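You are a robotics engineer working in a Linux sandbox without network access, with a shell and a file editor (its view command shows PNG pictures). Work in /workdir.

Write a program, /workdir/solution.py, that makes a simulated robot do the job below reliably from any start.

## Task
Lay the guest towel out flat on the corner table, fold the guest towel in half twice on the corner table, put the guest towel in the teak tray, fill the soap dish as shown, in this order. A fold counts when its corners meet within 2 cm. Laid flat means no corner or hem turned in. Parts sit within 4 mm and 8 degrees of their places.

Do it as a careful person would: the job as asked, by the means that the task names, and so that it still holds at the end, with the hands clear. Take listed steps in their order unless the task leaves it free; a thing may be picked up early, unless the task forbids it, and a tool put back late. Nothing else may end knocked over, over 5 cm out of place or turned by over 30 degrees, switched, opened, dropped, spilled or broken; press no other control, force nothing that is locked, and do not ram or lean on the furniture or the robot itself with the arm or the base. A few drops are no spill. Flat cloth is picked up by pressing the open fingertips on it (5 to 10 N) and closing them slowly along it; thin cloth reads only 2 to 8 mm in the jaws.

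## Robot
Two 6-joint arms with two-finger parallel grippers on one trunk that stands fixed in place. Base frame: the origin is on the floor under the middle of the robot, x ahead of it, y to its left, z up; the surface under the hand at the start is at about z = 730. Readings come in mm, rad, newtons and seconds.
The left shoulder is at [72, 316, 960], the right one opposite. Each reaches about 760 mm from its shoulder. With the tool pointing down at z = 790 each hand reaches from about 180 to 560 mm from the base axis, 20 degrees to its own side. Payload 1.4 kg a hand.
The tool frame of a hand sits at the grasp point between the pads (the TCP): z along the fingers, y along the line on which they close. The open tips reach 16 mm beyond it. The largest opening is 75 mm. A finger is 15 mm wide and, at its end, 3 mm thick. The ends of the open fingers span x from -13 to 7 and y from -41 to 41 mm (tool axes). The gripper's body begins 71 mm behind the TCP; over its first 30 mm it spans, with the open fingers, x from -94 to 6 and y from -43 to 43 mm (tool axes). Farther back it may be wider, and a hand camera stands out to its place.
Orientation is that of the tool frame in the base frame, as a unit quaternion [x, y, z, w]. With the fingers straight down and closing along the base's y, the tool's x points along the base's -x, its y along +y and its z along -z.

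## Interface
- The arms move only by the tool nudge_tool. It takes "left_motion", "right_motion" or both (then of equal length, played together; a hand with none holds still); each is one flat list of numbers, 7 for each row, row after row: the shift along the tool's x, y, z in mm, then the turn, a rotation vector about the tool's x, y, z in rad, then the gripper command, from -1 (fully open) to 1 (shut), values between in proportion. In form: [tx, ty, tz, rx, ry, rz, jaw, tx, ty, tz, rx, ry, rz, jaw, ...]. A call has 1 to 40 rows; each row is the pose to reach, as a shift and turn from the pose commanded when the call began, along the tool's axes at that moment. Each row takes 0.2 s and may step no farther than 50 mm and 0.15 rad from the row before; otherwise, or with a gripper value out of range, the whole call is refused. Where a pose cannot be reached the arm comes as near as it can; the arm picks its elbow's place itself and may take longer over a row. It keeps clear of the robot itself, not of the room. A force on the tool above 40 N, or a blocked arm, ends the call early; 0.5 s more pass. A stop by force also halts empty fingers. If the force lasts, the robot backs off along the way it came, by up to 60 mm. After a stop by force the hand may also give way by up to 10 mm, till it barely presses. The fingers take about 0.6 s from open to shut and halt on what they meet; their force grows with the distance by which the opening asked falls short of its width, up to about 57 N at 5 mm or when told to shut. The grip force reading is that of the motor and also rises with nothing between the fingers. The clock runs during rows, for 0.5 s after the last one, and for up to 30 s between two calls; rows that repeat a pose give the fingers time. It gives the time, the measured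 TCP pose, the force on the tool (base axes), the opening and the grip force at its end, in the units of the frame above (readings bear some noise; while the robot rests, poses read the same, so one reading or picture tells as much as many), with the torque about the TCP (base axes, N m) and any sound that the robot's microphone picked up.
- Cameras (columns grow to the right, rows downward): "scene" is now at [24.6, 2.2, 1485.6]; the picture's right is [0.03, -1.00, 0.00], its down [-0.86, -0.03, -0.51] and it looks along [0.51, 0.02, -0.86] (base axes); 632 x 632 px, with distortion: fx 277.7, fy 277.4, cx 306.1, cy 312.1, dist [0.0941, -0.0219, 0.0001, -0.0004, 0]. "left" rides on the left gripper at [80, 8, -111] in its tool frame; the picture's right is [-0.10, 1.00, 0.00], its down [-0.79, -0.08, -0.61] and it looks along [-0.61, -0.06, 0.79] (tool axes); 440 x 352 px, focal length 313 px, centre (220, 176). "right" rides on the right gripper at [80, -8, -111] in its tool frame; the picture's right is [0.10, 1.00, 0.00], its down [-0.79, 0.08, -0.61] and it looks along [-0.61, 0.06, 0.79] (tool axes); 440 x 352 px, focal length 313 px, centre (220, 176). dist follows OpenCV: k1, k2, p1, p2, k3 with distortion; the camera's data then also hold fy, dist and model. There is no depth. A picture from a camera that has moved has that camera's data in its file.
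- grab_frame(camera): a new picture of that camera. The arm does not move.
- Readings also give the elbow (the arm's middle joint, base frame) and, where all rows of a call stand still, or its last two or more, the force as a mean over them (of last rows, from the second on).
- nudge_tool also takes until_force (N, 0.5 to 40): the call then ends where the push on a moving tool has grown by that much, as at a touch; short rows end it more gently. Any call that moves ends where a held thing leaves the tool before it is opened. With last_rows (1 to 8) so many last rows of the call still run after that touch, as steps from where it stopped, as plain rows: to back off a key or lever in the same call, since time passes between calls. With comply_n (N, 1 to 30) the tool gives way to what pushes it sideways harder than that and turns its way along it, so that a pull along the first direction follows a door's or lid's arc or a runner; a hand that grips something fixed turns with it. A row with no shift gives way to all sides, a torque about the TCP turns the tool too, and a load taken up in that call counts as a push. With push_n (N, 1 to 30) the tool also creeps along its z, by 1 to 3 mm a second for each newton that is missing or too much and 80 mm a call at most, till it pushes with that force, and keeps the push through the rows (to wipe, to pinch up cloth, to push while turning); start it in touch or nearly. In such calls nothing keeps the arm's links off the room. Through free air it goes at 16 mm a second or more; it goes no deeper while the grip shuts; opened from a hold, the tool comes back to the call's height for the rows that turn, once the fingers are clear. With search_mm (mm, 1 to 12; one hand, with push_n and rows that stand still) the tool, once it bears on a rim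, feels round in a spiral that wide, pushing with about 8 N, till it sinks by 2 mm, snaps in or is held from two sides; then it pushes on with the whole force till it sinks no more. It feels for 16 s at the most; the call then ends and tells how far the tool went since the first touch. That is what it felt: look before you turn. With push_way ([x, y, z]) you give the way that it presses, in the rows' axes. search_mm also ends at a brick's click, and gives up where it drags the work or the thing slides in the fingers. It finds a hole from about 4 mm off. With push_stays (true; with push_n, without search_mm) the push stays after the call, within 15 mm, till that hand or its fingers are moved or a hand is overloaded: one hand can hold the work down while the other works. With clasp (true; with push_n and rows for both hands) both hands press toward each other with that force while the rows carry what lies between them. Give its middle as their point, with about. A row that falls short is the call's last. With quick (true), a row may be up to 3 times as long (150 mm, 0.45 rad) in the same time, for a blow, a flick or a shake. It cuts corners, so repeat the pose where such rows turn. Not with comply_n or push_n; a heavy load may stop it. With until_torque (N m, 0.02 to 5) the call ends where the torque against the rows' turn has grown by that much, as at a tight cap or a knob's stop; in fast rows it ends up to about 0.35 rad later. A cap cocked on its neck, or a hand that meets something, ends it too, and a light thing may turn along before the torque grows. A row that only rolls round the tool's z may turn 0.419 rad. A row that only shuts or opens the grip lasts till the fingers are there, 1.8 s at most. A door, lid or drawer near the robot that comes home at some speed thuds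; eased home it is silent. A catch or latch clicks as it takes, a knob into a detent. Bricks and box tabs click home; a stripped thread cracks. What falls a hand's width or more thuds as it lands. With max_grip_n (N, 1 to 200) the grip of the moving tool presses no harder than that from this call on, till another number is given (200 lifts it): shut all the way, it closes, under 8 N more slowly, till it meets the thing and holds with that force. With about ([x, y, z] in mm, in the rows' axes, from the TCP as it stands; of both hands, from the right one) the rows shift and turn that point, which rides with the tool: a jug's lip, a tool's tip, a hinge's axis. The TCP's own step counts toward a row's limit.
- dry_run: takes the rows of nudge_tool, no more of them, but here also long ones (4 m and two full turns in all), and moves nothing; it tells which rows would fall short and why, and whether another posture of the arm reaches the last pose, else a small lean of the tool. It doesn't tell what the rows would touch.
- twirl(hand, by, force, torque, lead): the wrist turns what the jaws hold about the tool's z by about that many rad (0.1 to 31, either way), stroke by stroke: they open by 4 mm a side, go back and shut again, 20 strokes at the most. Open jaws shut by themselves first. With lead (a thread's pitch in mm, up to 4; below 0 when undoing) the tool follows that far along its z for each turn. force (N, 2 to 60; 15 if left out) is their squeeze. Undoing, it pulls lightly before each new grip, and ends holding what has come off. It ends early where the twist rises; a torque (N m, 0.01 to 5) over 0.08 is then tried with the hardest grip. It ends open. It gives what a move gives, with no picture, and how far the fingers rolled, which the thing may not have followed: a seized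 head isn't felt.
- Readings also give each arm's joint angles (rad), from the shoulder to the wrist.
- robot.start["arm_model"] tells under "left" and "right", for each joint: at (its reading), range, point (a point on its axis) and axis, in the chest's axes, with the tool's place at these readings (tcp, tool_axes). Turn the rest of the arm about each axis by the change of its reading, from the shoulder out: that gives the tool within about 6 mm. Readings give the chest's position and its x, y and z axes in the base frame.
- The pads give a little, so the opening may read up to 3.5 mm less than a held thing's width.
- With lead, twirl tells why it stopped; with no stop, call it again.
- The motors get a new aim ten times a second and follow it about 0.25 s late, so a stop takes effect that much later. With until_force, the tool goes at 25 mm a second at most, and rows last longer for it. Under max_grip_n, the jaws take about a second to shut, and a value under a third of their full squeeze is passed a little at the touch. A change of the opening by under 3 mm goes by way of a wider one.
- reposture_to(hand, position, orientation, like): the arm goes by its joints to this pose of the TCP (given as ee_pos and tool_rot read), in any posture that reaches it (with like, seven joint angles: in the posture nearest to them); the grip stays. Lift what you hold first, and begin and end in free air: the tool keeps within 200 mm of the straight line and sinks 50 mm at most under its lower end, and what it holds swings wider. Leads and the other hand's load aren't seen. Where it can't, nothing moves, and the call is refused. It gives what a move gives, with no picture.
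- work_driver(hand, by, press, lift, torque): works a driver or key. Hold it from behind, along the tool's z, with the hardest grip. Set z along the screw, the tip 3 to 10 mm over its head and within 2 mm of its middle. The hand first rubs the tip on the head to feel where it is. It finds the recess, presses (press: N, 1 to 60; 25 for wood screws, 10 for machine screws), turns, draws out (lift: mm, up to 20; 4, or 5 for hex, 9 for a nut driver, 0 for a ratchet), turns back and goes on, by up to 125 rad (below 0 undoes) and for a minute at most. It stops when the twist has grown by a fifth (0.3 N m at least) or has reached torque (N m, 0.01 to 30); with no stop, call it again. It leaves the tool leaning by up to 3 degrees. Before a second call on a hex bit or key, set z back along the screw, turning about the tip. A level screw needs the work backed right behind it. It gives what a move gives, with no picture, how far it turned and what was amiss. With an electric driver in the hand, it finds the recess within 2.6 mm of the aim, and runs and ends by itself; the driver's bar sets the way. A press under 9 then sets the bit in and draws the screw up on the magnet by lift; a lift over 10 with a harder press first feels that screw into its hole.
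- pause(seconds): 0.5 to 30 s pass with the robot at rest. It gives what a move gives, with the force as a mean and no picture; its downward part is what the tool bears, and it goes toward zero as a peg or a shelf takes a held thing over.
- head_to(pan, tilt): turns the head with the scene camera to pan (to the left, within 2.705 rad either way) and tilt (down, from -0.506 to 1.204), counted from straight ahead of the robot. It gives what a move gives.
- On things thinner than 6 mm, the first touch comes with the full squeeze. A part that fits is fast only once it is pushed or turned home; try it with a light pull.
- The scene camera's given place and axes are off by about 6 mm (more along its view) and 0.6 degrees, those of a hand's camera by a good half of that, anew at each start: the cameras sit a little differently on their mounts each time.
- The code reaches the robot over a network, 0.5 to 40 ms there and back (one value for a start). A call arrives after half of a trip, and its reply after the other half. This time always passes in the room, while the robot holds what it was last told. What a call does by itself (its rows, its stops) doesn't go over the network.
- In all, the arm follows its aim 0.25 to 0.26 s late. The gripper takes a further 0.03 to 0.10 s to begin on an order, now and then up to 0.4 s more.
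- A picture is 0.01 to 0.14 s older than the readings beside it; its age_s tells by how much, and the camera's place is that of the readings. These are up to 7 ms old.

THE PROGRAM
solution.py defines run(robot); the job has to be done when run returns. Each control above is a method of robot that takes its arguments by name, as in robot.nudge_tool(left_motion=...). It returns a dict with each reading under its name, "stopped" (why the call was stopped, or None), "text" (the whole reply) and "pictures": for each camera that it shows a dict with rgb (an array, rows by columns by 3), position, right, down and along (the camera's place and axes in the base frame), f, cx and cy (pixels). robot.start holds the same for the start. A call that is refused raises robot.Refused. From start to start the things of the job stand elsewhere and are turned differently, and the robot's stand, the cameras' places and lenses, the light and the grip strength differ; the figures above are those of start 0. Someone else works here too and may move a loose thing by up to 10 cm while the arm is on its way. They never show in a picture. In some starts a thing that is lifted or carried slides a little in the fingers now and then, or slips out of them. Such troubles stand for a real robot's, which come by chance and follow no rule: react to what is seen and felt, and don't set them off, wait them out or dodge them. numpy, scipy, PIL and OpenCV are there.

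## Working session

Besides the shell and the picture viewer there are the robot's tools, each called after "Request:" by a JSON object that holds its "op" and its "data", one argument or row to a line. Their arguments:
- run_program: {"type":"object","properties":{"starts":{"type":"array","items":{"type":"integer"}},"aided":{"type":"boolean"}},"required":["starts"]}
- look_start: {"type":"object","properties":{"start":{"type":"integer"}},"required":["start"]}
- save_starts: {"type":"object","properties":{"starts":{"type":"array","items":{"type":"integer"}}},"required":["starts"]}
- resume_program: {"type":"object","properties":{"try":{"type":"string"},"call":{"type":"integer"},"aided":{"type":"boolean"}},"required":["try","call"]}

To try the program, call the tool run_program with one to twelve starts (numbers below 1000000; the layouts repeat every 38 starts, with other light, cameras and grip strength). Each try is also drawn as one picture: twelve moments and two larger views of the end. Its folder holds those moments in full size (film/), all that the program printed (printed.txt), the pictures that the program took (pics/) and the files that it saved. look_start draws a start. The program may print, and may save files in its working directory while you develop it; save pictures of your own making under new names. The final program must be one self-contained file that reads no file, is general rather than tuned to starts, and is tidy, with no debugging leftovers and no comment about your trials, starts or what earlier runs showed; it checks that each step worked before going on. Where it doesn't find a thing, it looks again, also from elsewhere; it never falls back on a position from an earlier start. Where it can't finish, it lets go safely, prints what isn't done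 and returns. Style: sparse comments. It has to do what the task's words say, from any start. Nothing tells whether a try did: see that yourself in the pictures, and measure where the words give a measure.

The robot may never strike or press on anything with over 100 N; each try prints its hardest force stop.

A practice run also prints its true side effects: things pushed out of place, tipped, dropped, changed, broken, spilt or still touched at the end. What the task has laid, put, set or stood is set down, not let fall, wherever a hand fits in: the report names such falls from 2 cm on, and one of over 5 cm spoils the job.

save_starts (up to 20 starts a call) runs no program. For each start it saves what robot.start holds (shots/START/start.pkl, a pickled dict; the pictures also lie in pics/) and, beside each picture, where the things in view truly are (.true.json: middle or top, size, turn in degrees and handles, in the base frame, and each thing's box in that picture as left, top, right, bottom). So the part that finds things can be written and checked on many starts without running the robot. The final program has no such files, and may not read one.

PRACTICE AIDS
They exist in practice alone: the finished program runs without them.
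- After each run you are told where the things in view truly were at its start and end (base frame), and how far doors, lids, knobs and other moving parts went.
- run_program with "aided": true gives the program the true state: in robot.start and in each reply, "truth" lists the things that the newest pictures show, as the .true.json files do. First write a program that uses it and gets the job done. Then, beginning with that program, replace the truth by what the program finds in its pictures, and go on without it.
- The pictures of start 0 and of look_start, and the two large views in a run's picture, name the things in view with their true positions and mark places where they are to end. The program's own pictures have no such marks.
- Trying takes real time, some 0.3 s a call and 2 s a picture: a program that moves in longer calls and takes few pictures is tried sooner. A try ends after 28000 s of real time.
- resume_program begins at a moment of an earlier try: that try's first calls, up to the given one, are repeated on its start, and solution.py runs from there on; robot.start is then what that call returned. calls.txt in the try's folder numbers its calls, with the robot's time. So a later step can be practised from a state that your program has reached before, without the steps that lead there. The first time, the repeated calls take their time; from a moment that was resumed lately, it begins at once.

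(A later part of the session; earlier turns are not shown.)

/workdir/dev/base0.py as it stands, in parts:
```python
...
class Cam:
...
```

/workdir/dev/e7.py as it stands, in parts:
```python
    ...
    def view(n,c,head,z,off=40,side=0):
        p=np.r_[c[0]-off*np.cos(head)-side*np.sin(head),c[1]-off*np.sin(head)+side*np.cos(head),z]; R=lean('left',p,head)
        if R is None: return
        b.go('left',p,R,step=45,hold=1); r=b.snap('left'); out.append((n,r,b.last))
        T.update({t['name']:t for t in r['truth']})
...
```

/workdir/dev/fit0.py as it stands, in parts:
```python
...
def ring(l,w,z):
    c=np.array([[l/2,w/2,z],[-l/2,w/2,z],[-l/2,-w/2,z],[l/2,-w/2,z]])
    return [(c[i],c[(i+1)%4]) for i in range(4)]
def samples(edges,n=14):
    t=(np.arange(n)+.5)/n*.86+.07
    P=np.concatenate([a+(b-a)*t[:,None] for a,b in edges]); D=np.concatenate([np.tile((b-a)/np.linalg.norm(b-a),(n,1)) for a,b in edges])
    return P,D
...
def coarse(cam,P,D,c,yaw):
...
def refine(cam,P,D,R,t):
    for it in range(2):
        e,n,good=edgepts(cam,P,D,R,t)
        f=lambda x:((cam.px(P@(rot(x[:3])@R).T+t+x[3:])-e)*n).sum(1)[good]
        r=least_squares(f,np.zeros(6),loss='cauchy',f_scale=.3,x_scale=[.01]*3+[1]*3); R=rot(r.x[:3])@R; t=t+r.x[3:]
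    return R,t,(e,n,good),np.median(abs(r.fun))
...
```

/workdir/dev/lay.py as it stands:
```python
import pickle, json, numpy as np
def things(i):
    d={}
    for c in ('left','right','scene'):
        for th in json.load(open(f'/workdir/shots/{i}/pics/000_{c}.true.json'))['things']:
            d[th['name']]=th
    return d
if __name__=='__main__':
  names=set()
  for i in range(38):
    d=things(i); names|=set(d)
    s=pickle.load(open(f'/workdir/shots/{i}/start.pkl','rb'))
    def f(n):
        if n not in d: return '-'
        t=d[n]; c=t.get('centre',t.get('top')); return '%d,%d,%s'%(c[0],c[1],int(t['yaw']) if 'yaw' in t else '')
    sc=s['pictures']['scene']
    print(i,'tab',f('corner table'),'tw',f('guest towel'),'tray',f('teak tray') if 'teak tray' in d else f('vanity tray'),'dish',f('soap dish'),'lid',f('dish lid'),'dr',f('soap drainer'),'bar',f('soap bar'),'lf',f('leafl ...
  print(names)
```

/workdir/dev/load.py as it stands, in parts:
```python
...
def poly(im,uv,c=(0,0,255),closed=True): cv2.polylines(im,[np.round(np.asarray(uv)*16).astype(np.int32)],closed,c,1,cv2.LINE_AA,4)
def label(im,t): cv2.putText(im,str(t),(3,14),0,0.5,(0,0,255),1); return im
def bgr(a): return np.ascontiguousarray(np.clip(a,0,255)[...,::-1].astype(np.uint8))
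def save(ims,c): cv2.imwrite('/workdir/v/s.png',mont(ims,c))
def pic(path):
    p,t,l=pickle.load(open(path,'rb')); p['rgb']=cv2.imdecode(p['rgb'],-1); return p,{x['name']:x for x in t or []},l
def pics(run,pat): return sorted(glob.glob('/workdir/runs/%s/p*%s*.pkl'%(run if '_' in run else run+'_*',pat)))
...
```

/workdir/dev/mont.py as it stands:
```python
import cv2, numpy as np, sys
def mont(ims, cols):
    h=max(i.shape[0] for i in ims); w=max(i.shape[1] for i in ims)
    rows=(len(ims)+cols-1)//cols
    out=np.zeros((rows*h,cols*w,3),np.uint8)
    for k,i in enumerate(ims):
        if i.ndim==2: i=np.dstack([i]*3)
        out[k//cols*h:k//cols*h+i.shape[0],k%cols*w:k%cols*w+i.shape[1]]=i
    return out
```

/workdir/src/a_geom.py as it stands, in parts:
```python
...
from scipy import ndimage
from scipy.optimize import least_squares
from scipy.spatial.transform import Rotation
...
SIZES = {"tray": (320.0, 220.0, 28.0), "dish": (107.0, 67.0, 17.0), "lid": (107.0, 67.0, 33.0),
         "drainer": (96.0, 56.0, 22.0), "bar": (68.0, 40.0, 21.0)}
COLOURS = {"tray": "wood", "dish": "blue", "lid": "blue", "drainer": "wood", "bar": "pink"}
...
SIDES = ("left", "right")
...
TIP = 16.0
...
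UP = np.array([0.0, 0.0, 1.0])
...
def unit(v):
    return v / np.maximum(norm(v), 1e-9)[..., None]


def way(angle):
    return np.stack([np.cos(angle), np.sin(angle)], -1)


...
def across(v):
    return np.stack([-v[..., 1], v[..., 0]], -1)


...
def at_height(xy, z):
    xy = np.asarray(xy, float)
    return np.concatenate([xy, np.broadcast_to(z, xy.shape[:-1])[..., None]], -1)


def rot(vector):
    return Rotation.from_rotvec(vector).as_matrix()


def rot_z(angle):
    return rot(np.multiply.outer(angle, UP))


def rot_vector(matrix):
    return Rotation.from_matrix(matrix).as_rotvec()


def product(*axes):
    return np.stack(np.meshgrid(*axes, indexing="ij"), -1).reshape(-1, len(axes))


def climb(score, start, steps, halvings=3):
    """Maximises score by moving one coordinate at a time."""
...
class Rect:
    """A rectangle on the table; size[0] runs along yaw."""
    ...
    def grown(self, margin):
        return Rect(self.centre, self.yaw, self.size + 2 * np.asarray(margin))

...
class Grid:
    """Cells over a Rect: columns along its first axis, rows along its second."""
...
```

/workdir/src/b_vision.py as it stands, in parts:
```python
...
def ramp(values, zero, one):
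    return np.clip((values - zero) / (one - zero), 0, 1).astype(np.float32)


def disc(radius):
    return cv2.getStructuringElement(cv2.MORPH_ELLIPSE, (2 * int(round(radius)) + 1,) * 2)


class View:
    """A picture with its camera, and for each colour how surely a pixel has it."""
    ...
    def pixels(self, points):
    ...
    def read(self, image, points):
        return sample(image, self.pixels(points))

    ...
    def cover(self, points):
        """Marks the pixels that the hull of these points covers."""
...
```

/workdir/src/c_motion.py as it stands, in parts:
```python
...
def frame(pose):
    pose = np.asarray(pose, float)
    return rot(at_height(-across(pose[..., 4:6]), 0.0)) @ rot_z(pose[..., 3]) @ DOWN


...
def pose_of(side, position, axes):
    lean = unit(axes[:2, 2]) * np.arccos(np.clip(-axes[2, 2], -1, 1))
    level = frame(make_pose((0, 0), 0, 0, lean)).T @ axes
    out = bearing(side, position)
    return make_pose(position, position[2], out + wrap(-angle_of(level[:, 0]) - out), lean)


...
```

Request:
{"op": "run_program", "data": {
  "starts": [3,18,33,8,27,13],
  "aided": true
}}

```text
start 3: the program ran to its end; ended at 44 s after 45 calls; force stops 0; side effects: none; picture: runs/019_start3/film.png
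truly, at the start (base frame, mm): guest towel middle [408.0, 91.0, 753.0], its own corners [[475.0, 176.0, 733.0], [353.0, 62.0, 733.0], [324.0, -63.0, 733.0], [513.0, 169.0, 733.0]], 24% lying open; corner table top [495.0, 80.0, 730.0], turned -90.0 degrees; soap drainer middle [276.0, 323.0, 741.0], turned 158.0 degrees; soap bar middle [364.0, 575.0, 740.0], turned -6.0 degrees; dish lid middle [530.0, 416.0, 756.0], turned -70.0 degrees; soap dish middle [432.0, 470.0, 738.0], turned -90.0 degrees; leaflet middle [692.0, 410.0, 863.0], turned -90.0 degrees
truly, at the end (base frame, mm): guest towel middle [408.0, 91.0, 753.0], its own corners [[475.0, 176.0, 733.0], [353.0, 62.0, 733.0], [324.0, -63.0, 733.0], [513.0, 169.0, 733.0]], 24% lying open; corner table top [495.0, 80.0, 730.0], turned -90.0 degrees; vanity tray top [523.0, -293.0, 736.0], turned -96.0 degrees; soap drainer middle [276.0, 323.0, 741.0], turned 158.0 degrees; dish lid middle [530.0, 416.0, 756.0], turned -70.0 degrees; leaflet middle [692.0, 410.0, 863.0], turned -90.0 degrees; soap dish middle [432.0, 470.0, 738.0], turned -90.0 degrees
calls 45 sim 43.9 real 87

start 18: the program ran to its end; ended at 46 s after 44 calls; force stops 0; side effects: none; picture: runs/019_start18/film.png
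truly, at the start (base frame, mm): guest towel middle [364.0, -277.0, 753.0], its own corners [[400.0, -176.0, 733.0], [320.0, -321.0, 733.0], [334.0, -449.0, 733.0], [446.0, -170.0, 733.0]], 24% lying open; vanity tray top [341.0, -630.0, 736.0], turned -94.0 degrees; soap drainer middle [236.0, 17.0, 741.0], turned 20.0 degrees; soap bar middle [227.0, 117.0, 740.0], turned 94.0 degrees; dish lid middle [481.0, 4.0, 756.0], turned -68.0 degrees; soap dish middle [382.0, 70.0, 738.0], turned -90.0 degrees
truly, at the end (base frame, mm): guest towel middle [364.0, -277.0, 753.0], its own corners [[400.0, -176.0, 733.0], [320.0, -321.0, 733.0], [334.0, -449.0, 733.0], [446.0, -170.0, 733.0]], 24% lying open; vanity tray top [341.0, -630.0, 736.0], turned -94.0 degrees; soap drainer middle [236.0, 17.0, 741.0], turned 20.0 degrees; soap bar middle [227.0, 117.0, 740.0], turned 94.0 degrees; dish lid middle [481.0, 4.0, 756.0], turned -68.0 degrees; soap dish middle [382.0, 70.0, 738.0], turned -90.0 degrees; leaflet middle [642.0, 10.0, 863.0], turned -90.0 degrees
calls 44 sim 46.0 real 88

start 33: the program ran to its end; ended at 48 s after 46 calls; force stops 0; side effects: none; picture: runs/019_start33/film.png
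truly, at the start (base frame, mm): guest towel middle [430.0, -55.0, 753.0], its own corners [[436.0, 49.0, 733.0], [398.0, -111.0, 733.0], [451.0, -224.0, 733.0], [490.0, 64.0, 733.0]], 25% lying open; vanity tray top [466.0, -383.0, 736.0], turned -89.0 degrees; soap drainer middle [380.0, 316.0, 741.0], turned -121.0 degrees; soap bar middle [317.0, 165.0, 740.0], turned -20.0 degrees; dish lid middle [585.0, 303.0, 756.0], turned -83.0 degrees; soap dish middle [482.0, 270.0, 738.0], turned -90.0 degrees; teak tray middle [466.0, -383.0, 744.0], turned -89.0 degrees
truly, at the end (base frame, mm): guest towel middle [430.0, -55.0, 753.0], its own corners [[436.0, 49.0, 733.0], [398.0, -111.0, 733.0], [451.0, -224.0, 733.0], [490.0, 64.0, 733.0]], 25% lying open; vanity tray top [466.0, -383.0, 736.0], turned -89.0 degrees; soap drainer middle [371.0, 252.0, 741.0], turned -116.0 degrees; soap bar middle [317.0, 165.0, 740.0], turned -20.0 degrees; dish lid middle [585.0, 303.0, 756.0], turned -83.0 degrees; soap dish middle [482.0, 270.0, 738.0], turned -90.0 degrees; leaflet middle [739.0, 145.0, 863.0], turned -90.0 degrees
calls 46 sim 48.4 real 92

start 8: the program ran to its end; ended at 46 s after 46 calls; force stops 0; side effects: none; picture: runs/019_start8/film.png
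truly, at the start (base frame, mm): guest towel middle [443.0, -82.0, 753.0], its own corners [[467.0, 21.0, 733.0], [402.0, -131.0, 733.0], [434.0, -253.0, 733.0], [521.0, 29.0, 733.0]], 24% lying open; vanity tray top [532.0, -402.0, 736.0], turned -103.0 degrees; soap drainer middle [394.0, 239.0, 741.0], turned -80.0 degrees; soap bar middle [297.0, 307.0, 740.0], turned 40.0 degrees; dish lid middle [578.0, 267.0, 756.0], turned -87.0 degrees; soap dish middle [482.0, 270.0, 738.0], turned -90.0 degrees; teak tray middle [532.0, -402.0, 744.0], turned -103.0 degrees
truly, at the end (base frame, mm): guest towel middle [443.0, -82.0, 753.0], its own corners [[467.0, 21.0, 733.0], [402.0, -131.0, 733.0], [434.0, -253.0, 733.0], [521.0, 29.0, 733.0]], 24% lying open; vanity tray top [532.0, -402.0, 736.0], turned -103.0 degrees; soap drainer middle [394.0, 239.0, 741.0], turned -80.0 degrees; soap bar middle [297.0, 307.0, 740.0], turned 40.0 degrees; dish lid middle [578.0, 267.0, 756.0], turned -87.0 degrees; soap dish middle [482.0, 270.0, 738.0], turned -90.0 degrees; leaflet middle [739.0, 187.0, 863.0], turned -91.0 degrees
calls 46 sim 45.7 real 89

start 27: the program ran to its end; ended at 47 s after 46 calls; force stops 0; side effects: none; picture: runs/019_start27/film.png
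truly, at the start (base frame, mm): guest towel middle [422.0, -64.0, 752.0], its own corners [[419.0, 42.0, 733.0], [396.0, -122.0, 733.0], [452.0, -235.0, 733.0], [474.0, 56.0, 733.0]], 24% lying open; vanity tray top [429.0, -407.0, 736.0], turned -98.0 degrees; soap drainer middle [389.0, 190.0, 741.0], turned -83.0 degrees; soap bar middle [338.0, 355.0, 740.0], turned 118.0 degrees; dish lid middle [532.0, 281.0, 756.0], turned -84.0 degrees; soap dish middle [432.0, 320.0, 738.0], turned -90.0 degrees; teak tray middle [429.0, -407.0, 744.0], turned -98.0 degrees
truly, at the end (base frame, mm): guest towel middle [422.0, -64.0, 752.0], its own corners [[419.0, 42.0, 733.0], [396.0, -122.0, 733.0], [452.0, -235.0, 733.0], [474.0, 56.0, 733.0]], 24% lying open; vanity tray top [429.0, -407.0, 736.0], turned -98.0 degrees; soap drainer middle [389.0, 190.0, 741.0], turned -83.0 degrees; soap bar middle [338.0, 355.0, 740.0], turned 118.0 degrees; dish lid middle [532.0, 281.0, 756.0], turned -84.0 degrees; soap dish middle [432.0, 320.0, 738.0], turned -90.0 degrees; leaflet middle [687.0, 227.0, 863.0], turned -91.0 degrees
calls 46 sim 46.7 real 90

start 13: the program ran to its end; ended at 49 s after 46 calls; force stops 0; side effects: none; picture: runs/019_start13/film.png
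truly, at the start (base frame, mm): guest towel middle [441.0, 12.0, 753.0], its own corners [[465.0, 114.0, 733.0], [400.0, -37.0, 733.0], [431.0, -154.0, 733.0], [520.0, 121.0, 733.0]], 24% lying open; vanity tray top [449.0, -269.0, 736.0], turned -94.0 degrees; soap drainer middle [296.0, 470.0, 741.0], turned 155.0 degrees; soap bar middle [311.0, 271.0, 740.0], turned -95.0 degrees; dish lid middle [533.0, 403.0, 756.0], turned -94.0 degrees; teak tray middle [449.0, -269.0, 744.0], turned -94.0 degrees; soap dish middle [432.0, 370.0, 738.0], turned -90.0 degrees
truly, at the end (base frame, mm): guest towel middle [441.0, 12.0, 753.0], its own corners [[465.0, 114.0, 733.0], [400.0, -37.0, 733.0], [431.0, -154.0, 733.0], [520.0, 121.0, 733.0]], 24% lying open; corner table top [495.0, -20.0, 730.0], turned -90.0 degrees; vanity tray top [449.0, -269.0, 736.0], turned -94.0 degrees; soap drainer middle [296.0, 470.0, 741.0], turned 155.0 degrees; soap bar middle [311.0, 271.0, 740.0], turned -95.0 degrees; dish lid middle [533.0, 403.0, 756.0], turned -94.0 degrees; soap dish middle [432.0, 370.0, 738.0], turned -90.0 degrees; leaflet middle [686.0, 290.0, 863.0], turned -91.0 degrees
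calls 46 sim 48.9 real 94
```

```bash
cd /workdir/dev; cat > z.py <<'E'
import fit0 as F0
exec(open('/workdir/dev/load.py').read())
E=F0.ring(107,67,17); P,D=F0.samples(E,24)
for s in (3,18,33,8):
    print(s); t0=None
    for k,f in enumerate(pics('019_start%d'%s,'_l')[:17]):
        p,T,last=pic(f); d=true_things(s)['soap dish']; cam=F0.Cam(p); y=np.radians(d['yaw'])
        sc,R,t=F0.coarse(cam,P,D,np.array(d['centre']),y); R,t,e,m=F0.refine(cam,P,D,R,t)
        t=t+R@[0,0,17]
        if t0 is None: t0=t; print(t-np.r_[d['centre'][:2],747])
        print(' 0 +x ret -x ret +y ret -y ret +z ret -z ret +h ret -h ret'.split()[k],np.array(last['left_ee_pos']).astype(int),t-t0,np.degrees(rot_vector(rot_z(y)@R.T)),'%.2f'%m,end=' | ' if k%2 else '\n')
E
python3 z.py
```

```text
3
[ 0.9 -5.2  0.9]
0 [444 481 817] [0. 0. 0.] [ 2.8 -2.   0.8] 0.10
+x [478 478 816] [-0.2  0.2  1.9] [ 2.9 -1.7  0.7] 0.07 | ret [444 478 814] [-0.7  1.7  0.1] [ 2.9 -1.8  0.6] 0.08
-x [408 478 813] [ 0.1  0.8 -1. ] [ 3.2 -1.1  0.8] 0.10 | ret [444 480 816] [-0.1 -0.   0. ] [ 2.9 -1.6  0.8] 0.09
+y [443 513 816] [-0.3  0.1  0.6] [-0.7 -3.1  0. ] 0.10 | ret [443 480 812] [0.2 0.5 0.3] [ 3.  -1.9  0.8] 0.08
-y [441 445 813] [-0.   0.5 -1.6] [ 2.3 -2.   0.8] 0.09 | ret [443 478 815] [-0.9  1.6 -0.1] [ 2.8 -2.   0.6] 0.09
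+z [442 477 830] [-1.   1.3 -0.1] [ 2.9 -1.4  0.6] 0.09 | ret [444 480 818] [-1.1  1.7 -0.2] [ 2.8 -1.7  0.6] 0.08
-z [444 479 798] [ 0.1  2.  -0. ] [ 2.7 -1.8  0.7] 0.09 | ret [442 479 810] [-0.3  1.9  0.1] [ 2.9 -1.6  0.6] 0.09
+h [442 478 813] [-0.5  1.2  0. ] [ 2.8 -1.8  0.6] 0.06 | ret [442 480 817] [-0.1 -0.  -0.1] [ 2.6 -1.7  0.8] 0.10
-h [443 478 816] [0.2 0.6 0.3] [ 2.8 -2.1  0.9] 0.08 | ret [444 478 812] [-0.6  2.   0.1] [ 2.9 -1.5  0.6] 0.09
18
[-0.4 -5.3 -6.5]
0 [380  64 817] [0. 0. 0.] [-3.7 -1.   3. ] 0.13
+x [413  64 816] [ 1.1  1.7 -0.9] [-1.3 -6.4  2.6] 0.11 | ret [380  66 813] [0.1 0.  0.6] [-3.6  0.1  2.4] 0.13
-x [344  66 813] [-0.3 -2.8 -1.5] [-0.1  5.8  2.9] 0.13 | ret [378  65 816] [0.3 0.8 0.8] [-2.6  4.8  2.4] 0.21
+y [378 100 812] [-0.9  0.8  0.1] [-0.6 -0.6  2.5] 0.10 | ret [379  66 816] [-0.3 -0.1 -0. ] [-3.6 -0.2  2.6] 0.18
-y [379  31 815] [ 1.5 -0.8  1.7] [-0.7 -0.5  2.7] 0.08 | ret [377  65 813] [1.1 0.9 0.4] [-3.7  0.   2.2] 0.16
+z [377  65 831] [ 0.3 -1.8  0.2] [-3.8 -0.1  2.3] 0.12 | ret [379  64 816] [ 1.2 -2.1 -0.2] [-3.5 -0.   2.2] 0.12
-z [378  65 797] [ 0.8 -0.   1.1] [-0.7 -0.5  2.5] 0.09 | ret [377  67 812] [0.7 0.6 0.5] [-3.4 -0.1  2.3] 0.15
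+h [377  65 816] [ 1.8  0.5 -1. ] [-0.9  5.1  2.4] 0.11 | ret [378  65 813] [-0.5 -0.4  0.2] [-3.6 -0.5  2.8] 0.14
-h [378  66 813] [-1.  -0.8 -0.6] [-1.7 -5.6  2.8] 0.14 | ret [378  64 816] [0.8 0.8 1. ] [-2.8  4.8  2.4] 0.23
33
[ 3.1 -2.3 -0.5]
0 [494 283 816] [0. 0. 0.] [1.5 3.9 1.3] 0.09
+x [529 280 816] [ 0.4  2.6 -2. ] [1.6 3.7 1.2] 0.09 | ret [494 282 812] [-0.2 -0.7  0.5] [1.5 3.6 1.4] 0.09
-x [458 283 812] [-0.6 -1.4  2.9] [1.5 3.9 1.3] 0.10 | ret [493 280 816] [-0.2  1.2  0. ] [1.6 3.8 1.1] 0.09
+y [494 315 813] [-0.1  3.4  1. ] [1.3 3.9 1.2] 0.01 | ret [494 282 816] [-0.1 -0.5  0.3] [1.6 3.8 1.3] 0.10
-y [493 246 816] [-0.1 -2.3 -0.8] [2.  3.5 1.4] 0.08 | ret [492 279 812] [-0.1  1.2  0.4] [1.6 4.1 1.1] 0.09
+z [492 280 831] [0.8 0.7 0.7] [1.5 3.5 1.2] 0.09 | ret [493 280 818] [0.3 1.1 0.2] [1.6 3.8 1.2] 0.09
-z [494 281 798] [-1.2  1.6 -0.1] [1.6 3.9 1.1] 0.10 | ret [491 282 810] [-0.2  1.5  0.8] [1.7 3.5 1.2] 0.09
+h [494 280 815] [-0.5  1.4 -0.5] [1.5 3.5 1.1] 0.09 | ret [493 282 813] [ 0.3 -0.5  1.2] [1.5 4.  1.4] 0.09
-h [493 282 813] [ 0.5 -0.2  1. ] [1.8 3.8 1.4] 0.09 | ret [494 281 815] [-0.   0.1  0.3] [1.5 3.7 1.3] 0.09
8
[0.3 1.8 0.1]
0 [485 279 819] [0. 0. 0.] [ 0.7  0.3 -0.8] 0.10
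+x [520 280 817] [-0.5  1.9  0.9] [ 0.4  0.6 -1. ] 0.10 | ret [483 281 813] [0.3 0.4 0.6] [ 0.6  0.2 -0.7] 0.10
-x [448 280 813] [0.6 1.5 1.8] [-0.4 -1.7 -0.6] 0.11 | ret [484 278 815] [0.3 2.4 0.5] [ 0.5  0.3 -1. ] 0.10
+y [484 313 812] [0.7 1.9 0.9] [ 0.6 -0.2 -0.8] 0.09 | ret [485 279 816] [-0.1  0.6  0.1] [ 0.7  0.5 -0.8] 0.10
-y [485 246 816] [-0.4 -0.4  0.3] [-0.6 -0.2 -0.7] 0.08 | ret [483 278 812] [0.4 2.2 0.8] [ 0.5  0.3 -1. ] 0.10
+z [483 278 831] [0.3 2.3 0.8] [ 0.2  0.1 -1. ] 0.11 | ret [486 279 818] [0.3 2.4 0.3] [ 0.6  0.8 -1. ] 0.09
-z [487 279 797] [0.4 2.4 0.5] [ 0.5  0.4 -0.9] 0.10 | ret [484 280 811] [0.2 2.1 0.7] [ 0.7  0.2 -1. ] 0.10
+h [484 278 815] [-1.   3.1  0.6] [-1.3  5.  -1.4] 0.21 | ret [483 280 813] [0.5 0.8 0.3] [ 0.6  0.2 -0.7] 0.11
-h [483 280 813] [1.1 0.4 1. ] [-0.1  0.5 -0.8] 0.10 | ret [484 280 816] [0.1 1.  0.2] [ 0.5  0.3 -0.8] 0.10
```

```bash
cd /workdir/dev; cat > z.py <<'E'
exec(open('/workdir/dev/load.py').read())
ims=[]
for s in (18,8,27):
    for pat in ('002_l','drainer','bar','lid'):
        f=pics('019_start%d'%s,pat)
        im=bgr(pic(f[0])[0]['rgb'])[:260,90:360] if f else np.zeros((260,270,3),np.uint8)
        ims.append(cv2.resize(im,None,fx=1.4,fy=1.4,interpolation=cv2.INTER_CUBIC))
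save(ims,4)
E
python3 z.py
```

```text
(no output)
```

View /workdir/v/s.png

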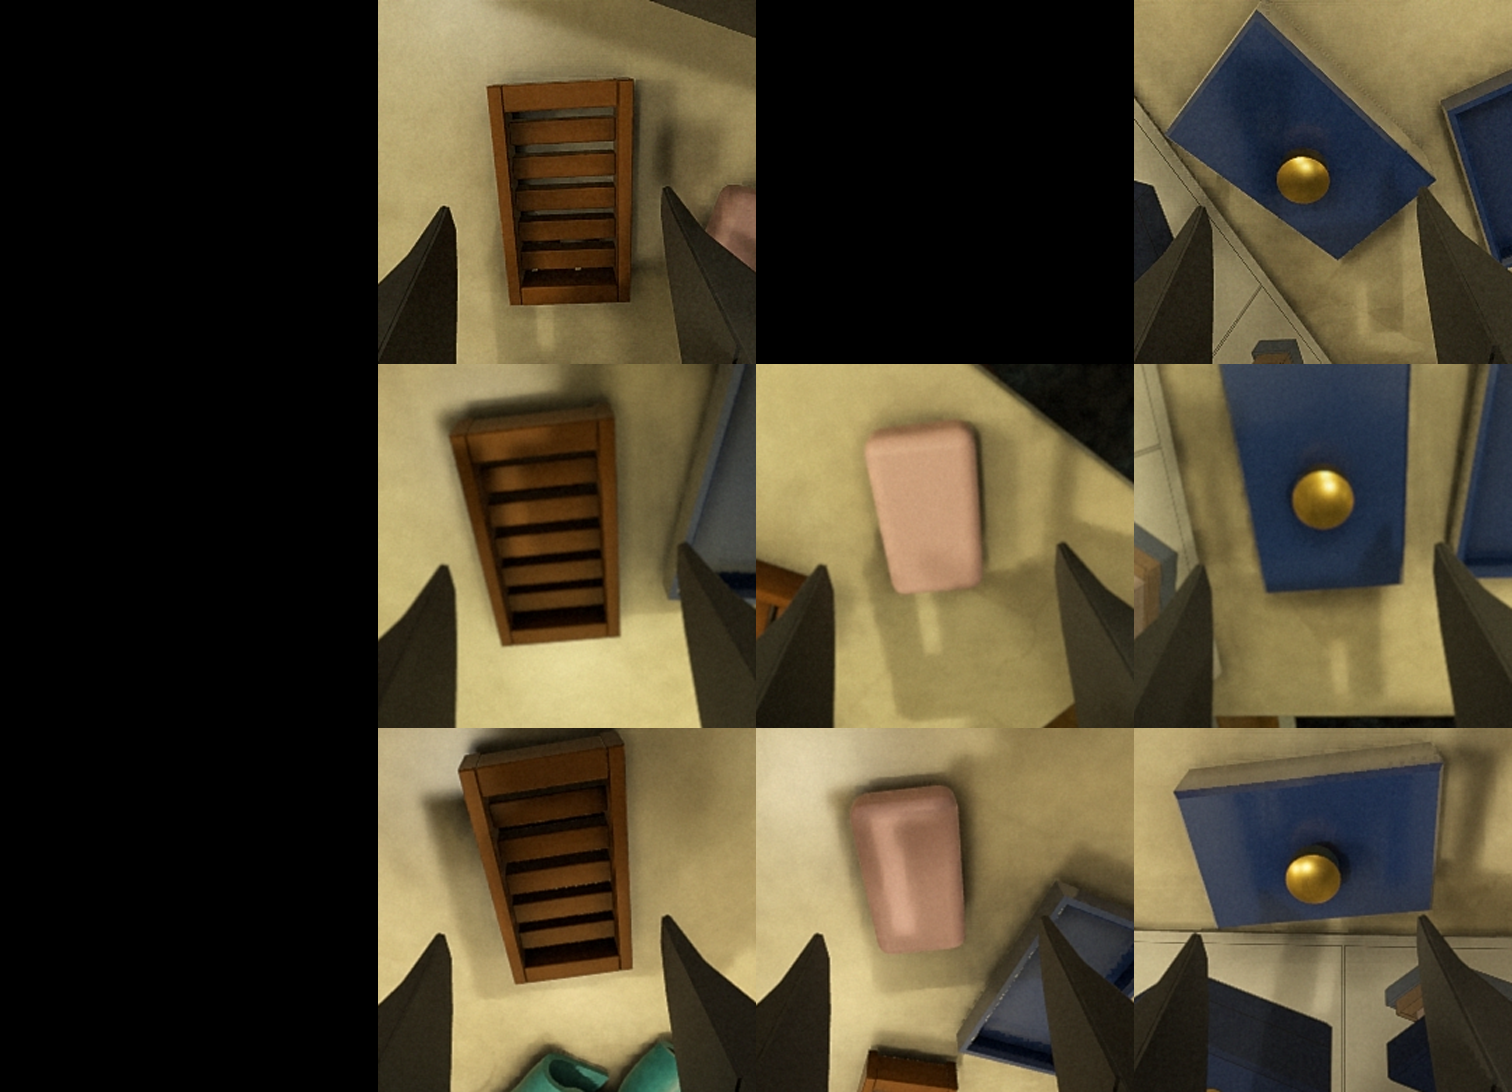

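```bash
cd /workdir; cat > src/d_partvision.py <<'E'
# ---------------------------------------------------------------- seeing with the hand cameras

FINGERTIP = np.array([2.0, 1.5, TIP])
FINGER = np.array([(-10, -1, TIP + 1), (7, -1, TIP + 1), (7, 4, TIP + 1), (-60, -1, -60), (7, -1, -60), (7, 30, -60), (-60, 30, -60)])
ROUNDING = {"bar": 5.0}


def on_finger(points, sign, gap):
    return (points + [0, gap / 2, 0]) * [1, sign, 1]


def fingertip_misses(view, hand, gap):
    """By how much each fingertip is seen off its place, along the camera's right and down."""
    dark = np.max([view.colours[name] for name in ("beige", "teal", "blue", "wood", "pink")], 0) < 0.5
    misses = []
    for sign in (1, -1):
        tip = hand[:3] + frame(hand) @ on_finger(FINGERTIP, sign, gap)
        left, top = np.round(view.pixels(tip)).astype(int) - 18
        blobs = ndimage.label(dark[top:top + 37, left:left + 37])[0]
        rows, columns = np.nonzero(np.isin(blobs, blobs[-1]) & (blobs > 0))
        if len(rows) > 25 and rows.min() > 3 and np.ptp(columns[rows < rows.min() + 7]) < 13:
            end = rows < rows.min() + 4
            seen = np.array([left + columns[end].mean(), top + rows[end].mean()])
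            misses.append((seen - view.pixels(tip)) / view.focal * ((tip - view.eye) @ view.axes[:, 2]))
    return misses


def hand_cover(view, hand, gap):
    palm = product([-94, 12], [-90, 90], [-62, -85])
    hulls = [on_finger(FINGER, sign, gap) for sign in (1, -1)] + [palm]
    return np.max([view.cover(hand[:3] + hull @ frame(hand).T) for hull in hulls], 0)


def edge_points(name, places, eye, depth, count=12):
    """Points along a part's edges, that deep inside them, and their weights; a place is (x, y, foot, yaw)."""
    places, radius = np.asarray(places)[..., None, :], ROUNDING.get(name, 0.0)
    half = np.array(SIZES[name]) / 2 - radius
    face, along, level = product(range(4), np.linspace(-0.9, 0.9, count), [1, -1]).T
    outward, long = way(places[..., 3] + face * np.pi / 2), face.astype(int) % 2
    xy = places[..., :2] + outward * half[long, None] + across(outward) * (along * half[1 - long])[:, None]
    points = at_height(xy, places[..., 2] + radius + half[2] * (1 + level))
    facing = ramp(((eye[:2] - xy) * outward).sum(-1), 0, 4)
    normal = unit(np.cross(at_height(across(outward), 0.0), eye - points))
    mirrors = 1.0 if COLOURS[name] == "blue" else 0.0
    weights = np.where(level > 0, 1 - facing * (1 - mirrors), facing * (1 - 0.7 * mirrors))
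    return points + normal * (radius - depth), weights


def fit_part(view, name, guess, reach=(0, 0), free=(1, 1, 1, 1)):
    """The place near the guess where the part's edges show best, and how well they show (up to one)."""
    red, green, blue = np.moveaxis(view.rgb, -1, 0)
    tint = {"blue": blue - 0.8 * red, "wood": 0.6 * red - green, "pink": blue + red - 1.8 * green}[COLOURS[name]]
    layers = np.dstack([tint, view.colours[COLOURS[name]], view.clear])

    def score(places, depth=0.7, count=12):
        inner, weights = edge_points(name, places, view.eye, depth, count)
        inner, outer = view.read(layers, inner), view.read(layers, edge_points(name, places, view.eye, -depth, count)[0])
        weights = weights * (inner[..., 2] * outer[..., 2] > 0.99)
        step = inner - outer
        shown = 0.6 * np.tanh(step[..., 0] / 30) + 0.4 * step[..., 1]
        return (shown * weights).sum(-1) / (weights.sum(-1) + 0.3 * count)

    offsets = np.arange(-reach[0], reach[0] + 1, 3.0)
    trials = product(offsets, offsets, [0], np.arange(-reach[1], reach[1] + 0.01, 0.06)) + guess
    start = trials[score(trials, 3.5, 4).argmax()]
    start, _ = climb(lambda place: score(place, 2.5), start, np.multiply(free, [2, 2, 0, 0.03]), 1)
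    sight = np.append(unit(start[:3] + UP * SIZES[name][2] - view.eye), 0)

    def place_of(change):
        return start + change * [1, 1, 0, 1] + change[2] * sight

    change = np.zeros(4)
    for depth in (2.0, 0.7):
        change, value = climb(lambda change: score(place_of(change), depth), change, np.multiply(free, [1, 1, 4, 0.02]))
    return place_of(change), value


def find_tilt(view, name, place):
    """The turn of the camera that makes all the edges of a box-like thing run level and square."""
    size = SIZES[name]
    top = np.array([*place[:2], place[2] + size[2]])
    grid = Grid(Rect((0, 0), place[3], size).grown(size[0] / 20), size[0] / 200)
    layers = np.dstack([view.rgb, view.clear])

    def score(turn):
        chart = view.read(layers, top + at_height(grid.points, 0.0) @ rot(turn))
        total = 0
        for image in (chart, chart.transpose(1, 0, 2)):
            steps = np.tanh((image[2:, :, :3] - image[:-2, :, :3]) / 60) * (image[2:, :, 3:] * image[:-2, :, 3:] > 0.99)
            total += np.log((steps.mean(1) ** 2).sum() + 1e-9)
        return total

    trials = product(*[np.linspace(-0.09, 0.09, 7)] * 2, [-0.02, 0, 0.02])
    best = minimize(lambda turn: -score(turn / 100), 100 * max(trials, key=score) + 50, method="Nelder-Mead") if 0 else None
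    start = max(trials, key=score)
    best = minimize(lambda turn: -score(turn), start, method="Nelder-Mead",
                    options={"initial_simplex": start + 0.02 * np.eye(4, 3), "xatol": 5e-4, "fatol": 1})
    return best.x


E
sed -i '/if 0 else None/d' src/d_partvision.py
sed -i 's/from scipy.optimize import least_squares/from scipy.optimize import minimize/' src/a_geom.py
cd dev; cat >> load.py <<'E'
def handview(p,l,s='left'):
    v=View(p); h=pose_of(s,l[s+'_ee_pos'],Rotation.from_quat(l[s+'_tool_rot']).as_matrix()); g=l[s+'_finger_gap']
    v.clear=1-hand_cover(v,h,g); return v,h,g
def drawpart(im,v,name,place):
    P,W=edge_points(name,place,v.eye,0)
    for u in v.pixels(P[W>0.1]): cv2.circle(im,tuple(np.round(u*16).astype(int)),10,(0,0,255),-1,cv2.LINE_AA,4)
    return im
E
cat > z.py <<'E'
exec(open('/workdir/dev/load.py').read())
for run in sorted(glob.glob('/workdir/runs/01[29]_*')):
    for s in SIDES:
        M=[]; n=0
        for f in pics(run.split('/')[-1],'_'+s[0]):
            if f.split('/')[-1][5]!=s[0]: continue
            p,T,l=pic(f); v,h,g=handview(p,l,s); M+=fingertip_misses(v,h,g); n+=2
        if M: print(run[-11:],s,n,len(M),np.median(M,0),np.percentile(M,90,axis=0)-np.percentile(M,10,axis=0),(v.eye-h[:3])@frame(h),v.focal[0])
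E
python3 z.py
```

```text
012_start17 left 4 3 [ 2.1 -2.8] [0.7 0.5] [  79.4    7.8 -109.8] 313.0
012_start17 right 2 1 [-3.4 -4.1] [0. 0.] [  80.7   -8.5 -111.1] 313.0
/012_start2 left 4 2 [ 1.4 -2. ] [1.4 0.2] [  81.6    7.5 -109.7] 313.0
/012_start2 right 2 1 [ 3.9 -1.7] [0. 0.] [  80.8   -7.2 -110.8] 313.0
012_start24 left 4 4 [-0.6 -0.7] [7.1 2.9] [  81.     7.3 -110.3] 313.0
012_start24 right 2 1 [ 2.2 -2. ] [0. 0.] [  80.1   -8.  -111.2] 313.0
012_start25 left 4 2 [-1.7 -2.4] [0.3 0.4] [  80.2    8.4 -110. ] 313.0
012_start25 right 2 2 [-0.1 -1. ] [1.7 0.1] [  81.5   -7.8 -111.1] 313.0
012_start35 left 4 4 [-1.1  2. ] [5.3 0.9] [  81.4    7.3 -110.6] 313.0
012_start35 right 2 1 [-1.7 -2.5] [0. 0.] [  80.7   -7.1 -110.9] 313.0
/012_start9 left 4 2 [ 0.8 -3.9] [0.5 0.7] [  80.6    8.5 -110. ] 313.0
/012_start9 right 2 2 [ 2.8 -1.4] [7.8 1. ] [  79.6   -7.6 -110.9] 313.0
019_start13 left 40 21 [ 3.9 -0.1] [1.1 1.5] [  81.1    8.5 -110. ] 313.0
019_start18 left 38 18 [-1.3 -2. ] [1. 1.] [  79.4    8.2 -110.2] 313.0
019_start27 left 40 23 [-4.1 -0.8] [1.8 1.1] [  79.3    8.  -110.3] 313.0
/019_start3 left 40 31 [-0.7  0.6] [2.  0.7] [  80.8    8.9 -109.6] 313.0
019_start33 left 40 24 [-3.3 -4.8] [2.8 0.6] [  81.8    7.9 -110.2] 313.0
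/019_start8 left 40 4 [-1.  -3.8] [3.6 0.7] [  79.8    7.7 -109.8] 313.0
```

```bash
cd /workdir/dev; cat > z.py <<'E'
exec(open('/workdir/dev/load.py').read())
ims=[]
for run,pat,s,off in (('019_start27','bar','left',(-4.1,-.8)),('018_start2','l_c','left',(1.4,-2)),('018_start2','l_a','left',(1.4,-2))):
    p,T,l=pic(pics(run,pat)[0]); v,h,g=handview(p,l,s); v.eye-=v.axes[:,:2]@off
    k=3; im=cv2.resize(bgr(255*(p['rgb']/255.)**.55),None,fx=k,fy=k,interpolation=cv2.INTER_CUBIC)
    for sg in (1,-1):
        for a,b,c in (((-4,0,16),(-13,0,0),(0,0,255)),((2,2,16),(7,4,0),(0,255,0)),((7,4,0),(18,12,-25),(255,0,0)),((-13,0,0),(-28,0,-25),(255,0,255))):
            poly(im,(v.pixels(h[:3]+on_finger(np.array([a,b],float),sg,g)@frame(h).T)+.5)*k-.5,c)
    ims.append(im[120*k:240*k,70*k:370*k])
save(ims,1)
E
python3 z.py
```

```text
(no output)
```

View /workdir/v/s.png

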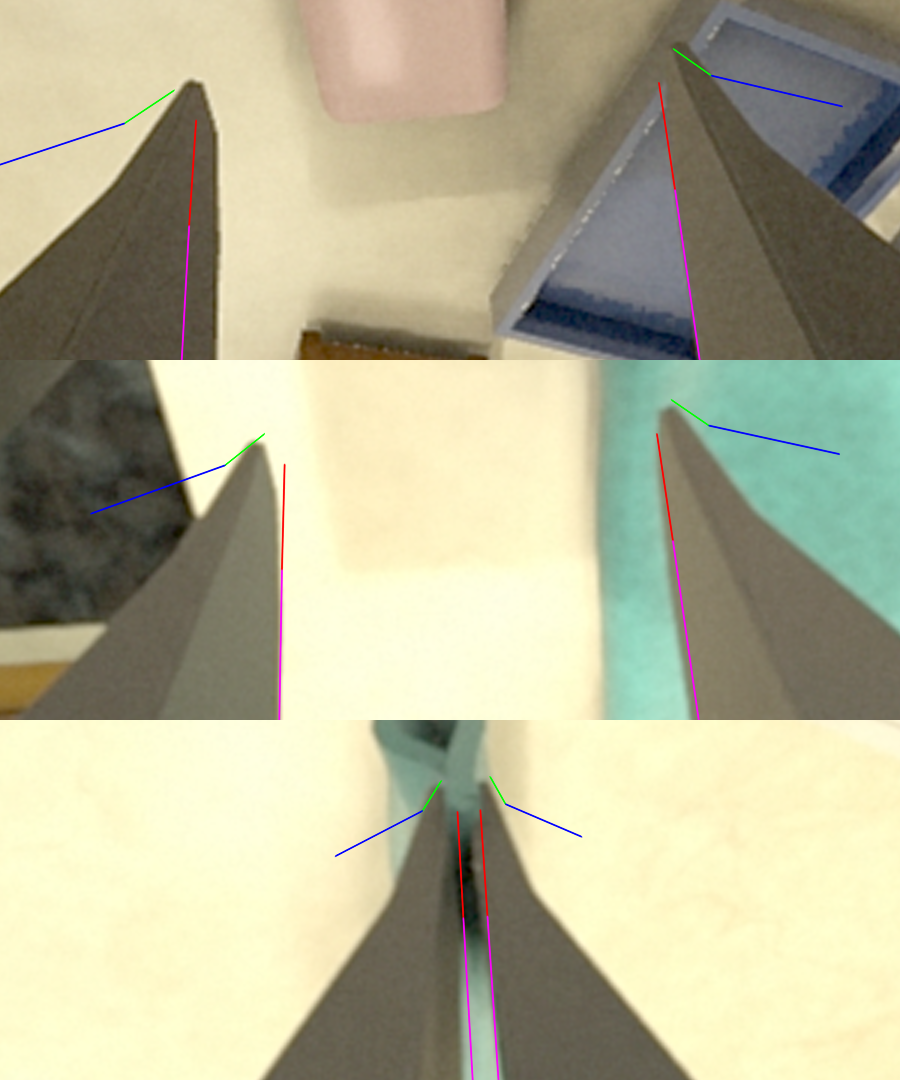

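```bash
cd /workdir; python3 - <<'E'
s=open('src/d_partvision.py').read()
a=s.index('FINGERTIP ='); b=s.index('def hand_cover')
s=s[:a]+'''FINGER_OUTLINE = np.array([(-28, 0, -25), (-9, 0, 16), (1.8, 0, 16), (1.8, 2.5, 16), (0.3, 7.2, -12), (0, 20, -40)])
ROUNDING = {"bar": 5.0}


def on_fingers(points, hand, gap):
    """Places in the room of points given on one finger, for both fingers."""
    return hand[:3] + (np.add(points, [0, gap / 2, 0]) * [[[1, 1, 1]], [[1, -1, 1]]]) @ frame(hand).T


def find_mount(views):
    """The shift of a hand camera, along its own axes, that puts the fingers where it sees them."""
    outline = np.linspace(FINGER_OUTLINE[:-1], FINGER_OUTLINE[1:], 9, axis=1)[:, 1:-1].reshape(-1, 3)
    inward = np.repeat([(0, 1, 0), (0, 1, 0), (-0.8, 0, -0.6), (0, -1, 0), (0, -1, 0)], 7, 0)

    def score(shifts, depth):
        total = 0
        for view in views:
            shift = (np.asarray(shifts) @ view.axes.T)[..., None, None, :]
            inner, outer = (view.read(view.rgb, on_fingers(outline + sign * depth * inward, view.hand, view.gap) - shift)
                            for sign in (1, -1))
            total = total + np.tanh((outer.max(-1) - inner.max(-1)) / 150).mean((-1, -2))
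        return total

    trials = product(*[np.arange(-8, 9, 1.0)] * 2, np.arange(-12, 13, 4.0))
    return climb(lambda shift: score(shift, 0.5), trials[score(trials, 1.2).argmax()], [0.5, 0.5, 2])[0]


'''+s[b:]
a=s.index('def hand_cover'); b=s.index('def edge_points')
s=s[:a]+'''def hand_cover(view):
    """Marks the pixels that the hand itself takes up."""
    tip, root = FINGER_OUTLINE[:5], [*FINGER_OUTLINE[[0, 4]], (0, 32, -62), (-70, 0, -62), (0, 0, -75)]
    hulls = [hull for part in (tip, root) for hull in on_fingers(part, view.hand, view.gap)]
    hulls.append(on_fingers(product([-94, 3], [-90, 90], [-68, -90]), view.hand, 0)[0])
    return cv2.dilate(np.max([view.cover(hull) for hull in hulls], 0), disc(4))


'''+s[b:]
open('src/d_partvision.py','w').write(s)
s=open('dev/load.py').read()
s=s.replace("v.clear=1-hand_cover(v,h,g); return v,h,g","v.hand,v.gap=h,g; v.eye+=v.axes@mount; v.clear=1-hand_cover(v); return v").replace("def handview(p,l,s='left')","def handview(p,l,s='left',mount=np.zeros(3))")
open('dev/load.py','w').write(s)
E
cd dev; cat > z.py <<'E'
exec(open('/workdir/dev/load.py').read())
A=[]
for run in sorted(glob.glob('/workdir/runs/01[289]_*')):
    for s in SIDES:
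        V=[handview(pic(f)[0],pic(f)[2],s) for f in pics(run.split('/')[-1],'_'+s[0]) if f.split('/')[-1][5]==s[0]][-9:]
        if V:
            M=np.array([find_mount([v]) for v in V]); m=find_mount(V)
            print(run[-11:],s,len(V),m,np.median(abs(M-m),0),abs(M-m).max(0))
for i in range(38):
    r=pickle.load(open('/workdir/shots/%d/start.pkl'%i,'rb'))
    for s in SIDES:
        v=handview(r['pictures'][s],r,s)
        if v.rgb[125:135,[137,302]].max(-1).min()>90: A.append(find_mount([v]))
print(len(A),np.mean(A,0),np.std(A,0),np.abs(A).max(0))
E
python3 z.py
```

```text
012_start17 left 2 [-2.2  4.2  4. ] [0.3 0.6 1.1] [0.6 0.8 2.2]
012_start17 right 1 [0.  4.9 8. ] [0. 0. 0.] [0. 0. 0.]
/012_start2 left 2 [-1.2  2.9  8. ] [0.3 0.1 0. ] [0.4 0.1 0. ]
/012_start2 right 1 [-3.7  3.6  4. ] [0. 0. 0.] [0. 0. 0.]
012_start24 left 2 [1.4 1.6 5.8] [0.7 0.4 2.2] [1.  0.4 2.2]
012_start24 right 1 [-1.6  3.1  9. ] [0. 0. 0.] [0. 0. 0.]
012_start25 left 2 [-0.2  3.4 12.5] [0.1 0.3 0.5] [0.1 0.4 0.5]
012_start25 right 1 [-0.4  3.5  6.5] [0. 0. 0.] [0. 0. 0.]
012_start35 left 2 [ 1.2 -0.2 14. ] [0.2 0.7 3.4] [0.2 1.2 6. ]
012_start35 right 1 [1.4 6.5 4. ] [0. 0. 0.] [0. 0. 0.]
/012_start9 left 2 [-1.1  4.9  4.5] [0.5 0.1 0.6] [0.6 0.2 0.8]
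/012_start9 right 1 [1.1 3.1 8. ] [0. 0. 0.] [0. 0. 0.]
/018_start2 left 6 [-0.3  1.8  5.8] [0.1 0.9 2.2] [ 0.8  2.6 30. ]
/018_start2 right 9 [-3.4  2.6  4.5] [0.1 0.8 4.5] [ 0.6  1.5 13.5]
019_start13 left 9 [-3.   2.3  1.8] [0.5 1.2 1.2] [1.8 1.3 5.8]
019_start18 left 9 [ 2.8  3.9 -4.2] [0.2 0.1 0.2] [1.8 0.8 8.2]
019_start27 left 9 [ 4.   3.6 -2.5] [0.4 0.4 0.5] [2.1 2.1 2.5]
/019_start3 left 9 [1.2 0.4 3.5] [0.4 0.4 0.5] [1.6 1.  0.8]
019_start33 left 9 [2.6 6.6 4.5] [0.2 0.4 0.5] [1.3 1.2 3.5]
/019_start8 left 9 [-0.3  5.8  7.2] [0.3 1.8 1.2] [1.8 2.8 6.2]
21 [-0.4  2.2  4.5] [2.1 1.6 3.4] [4.3 5.5 9. ]
```

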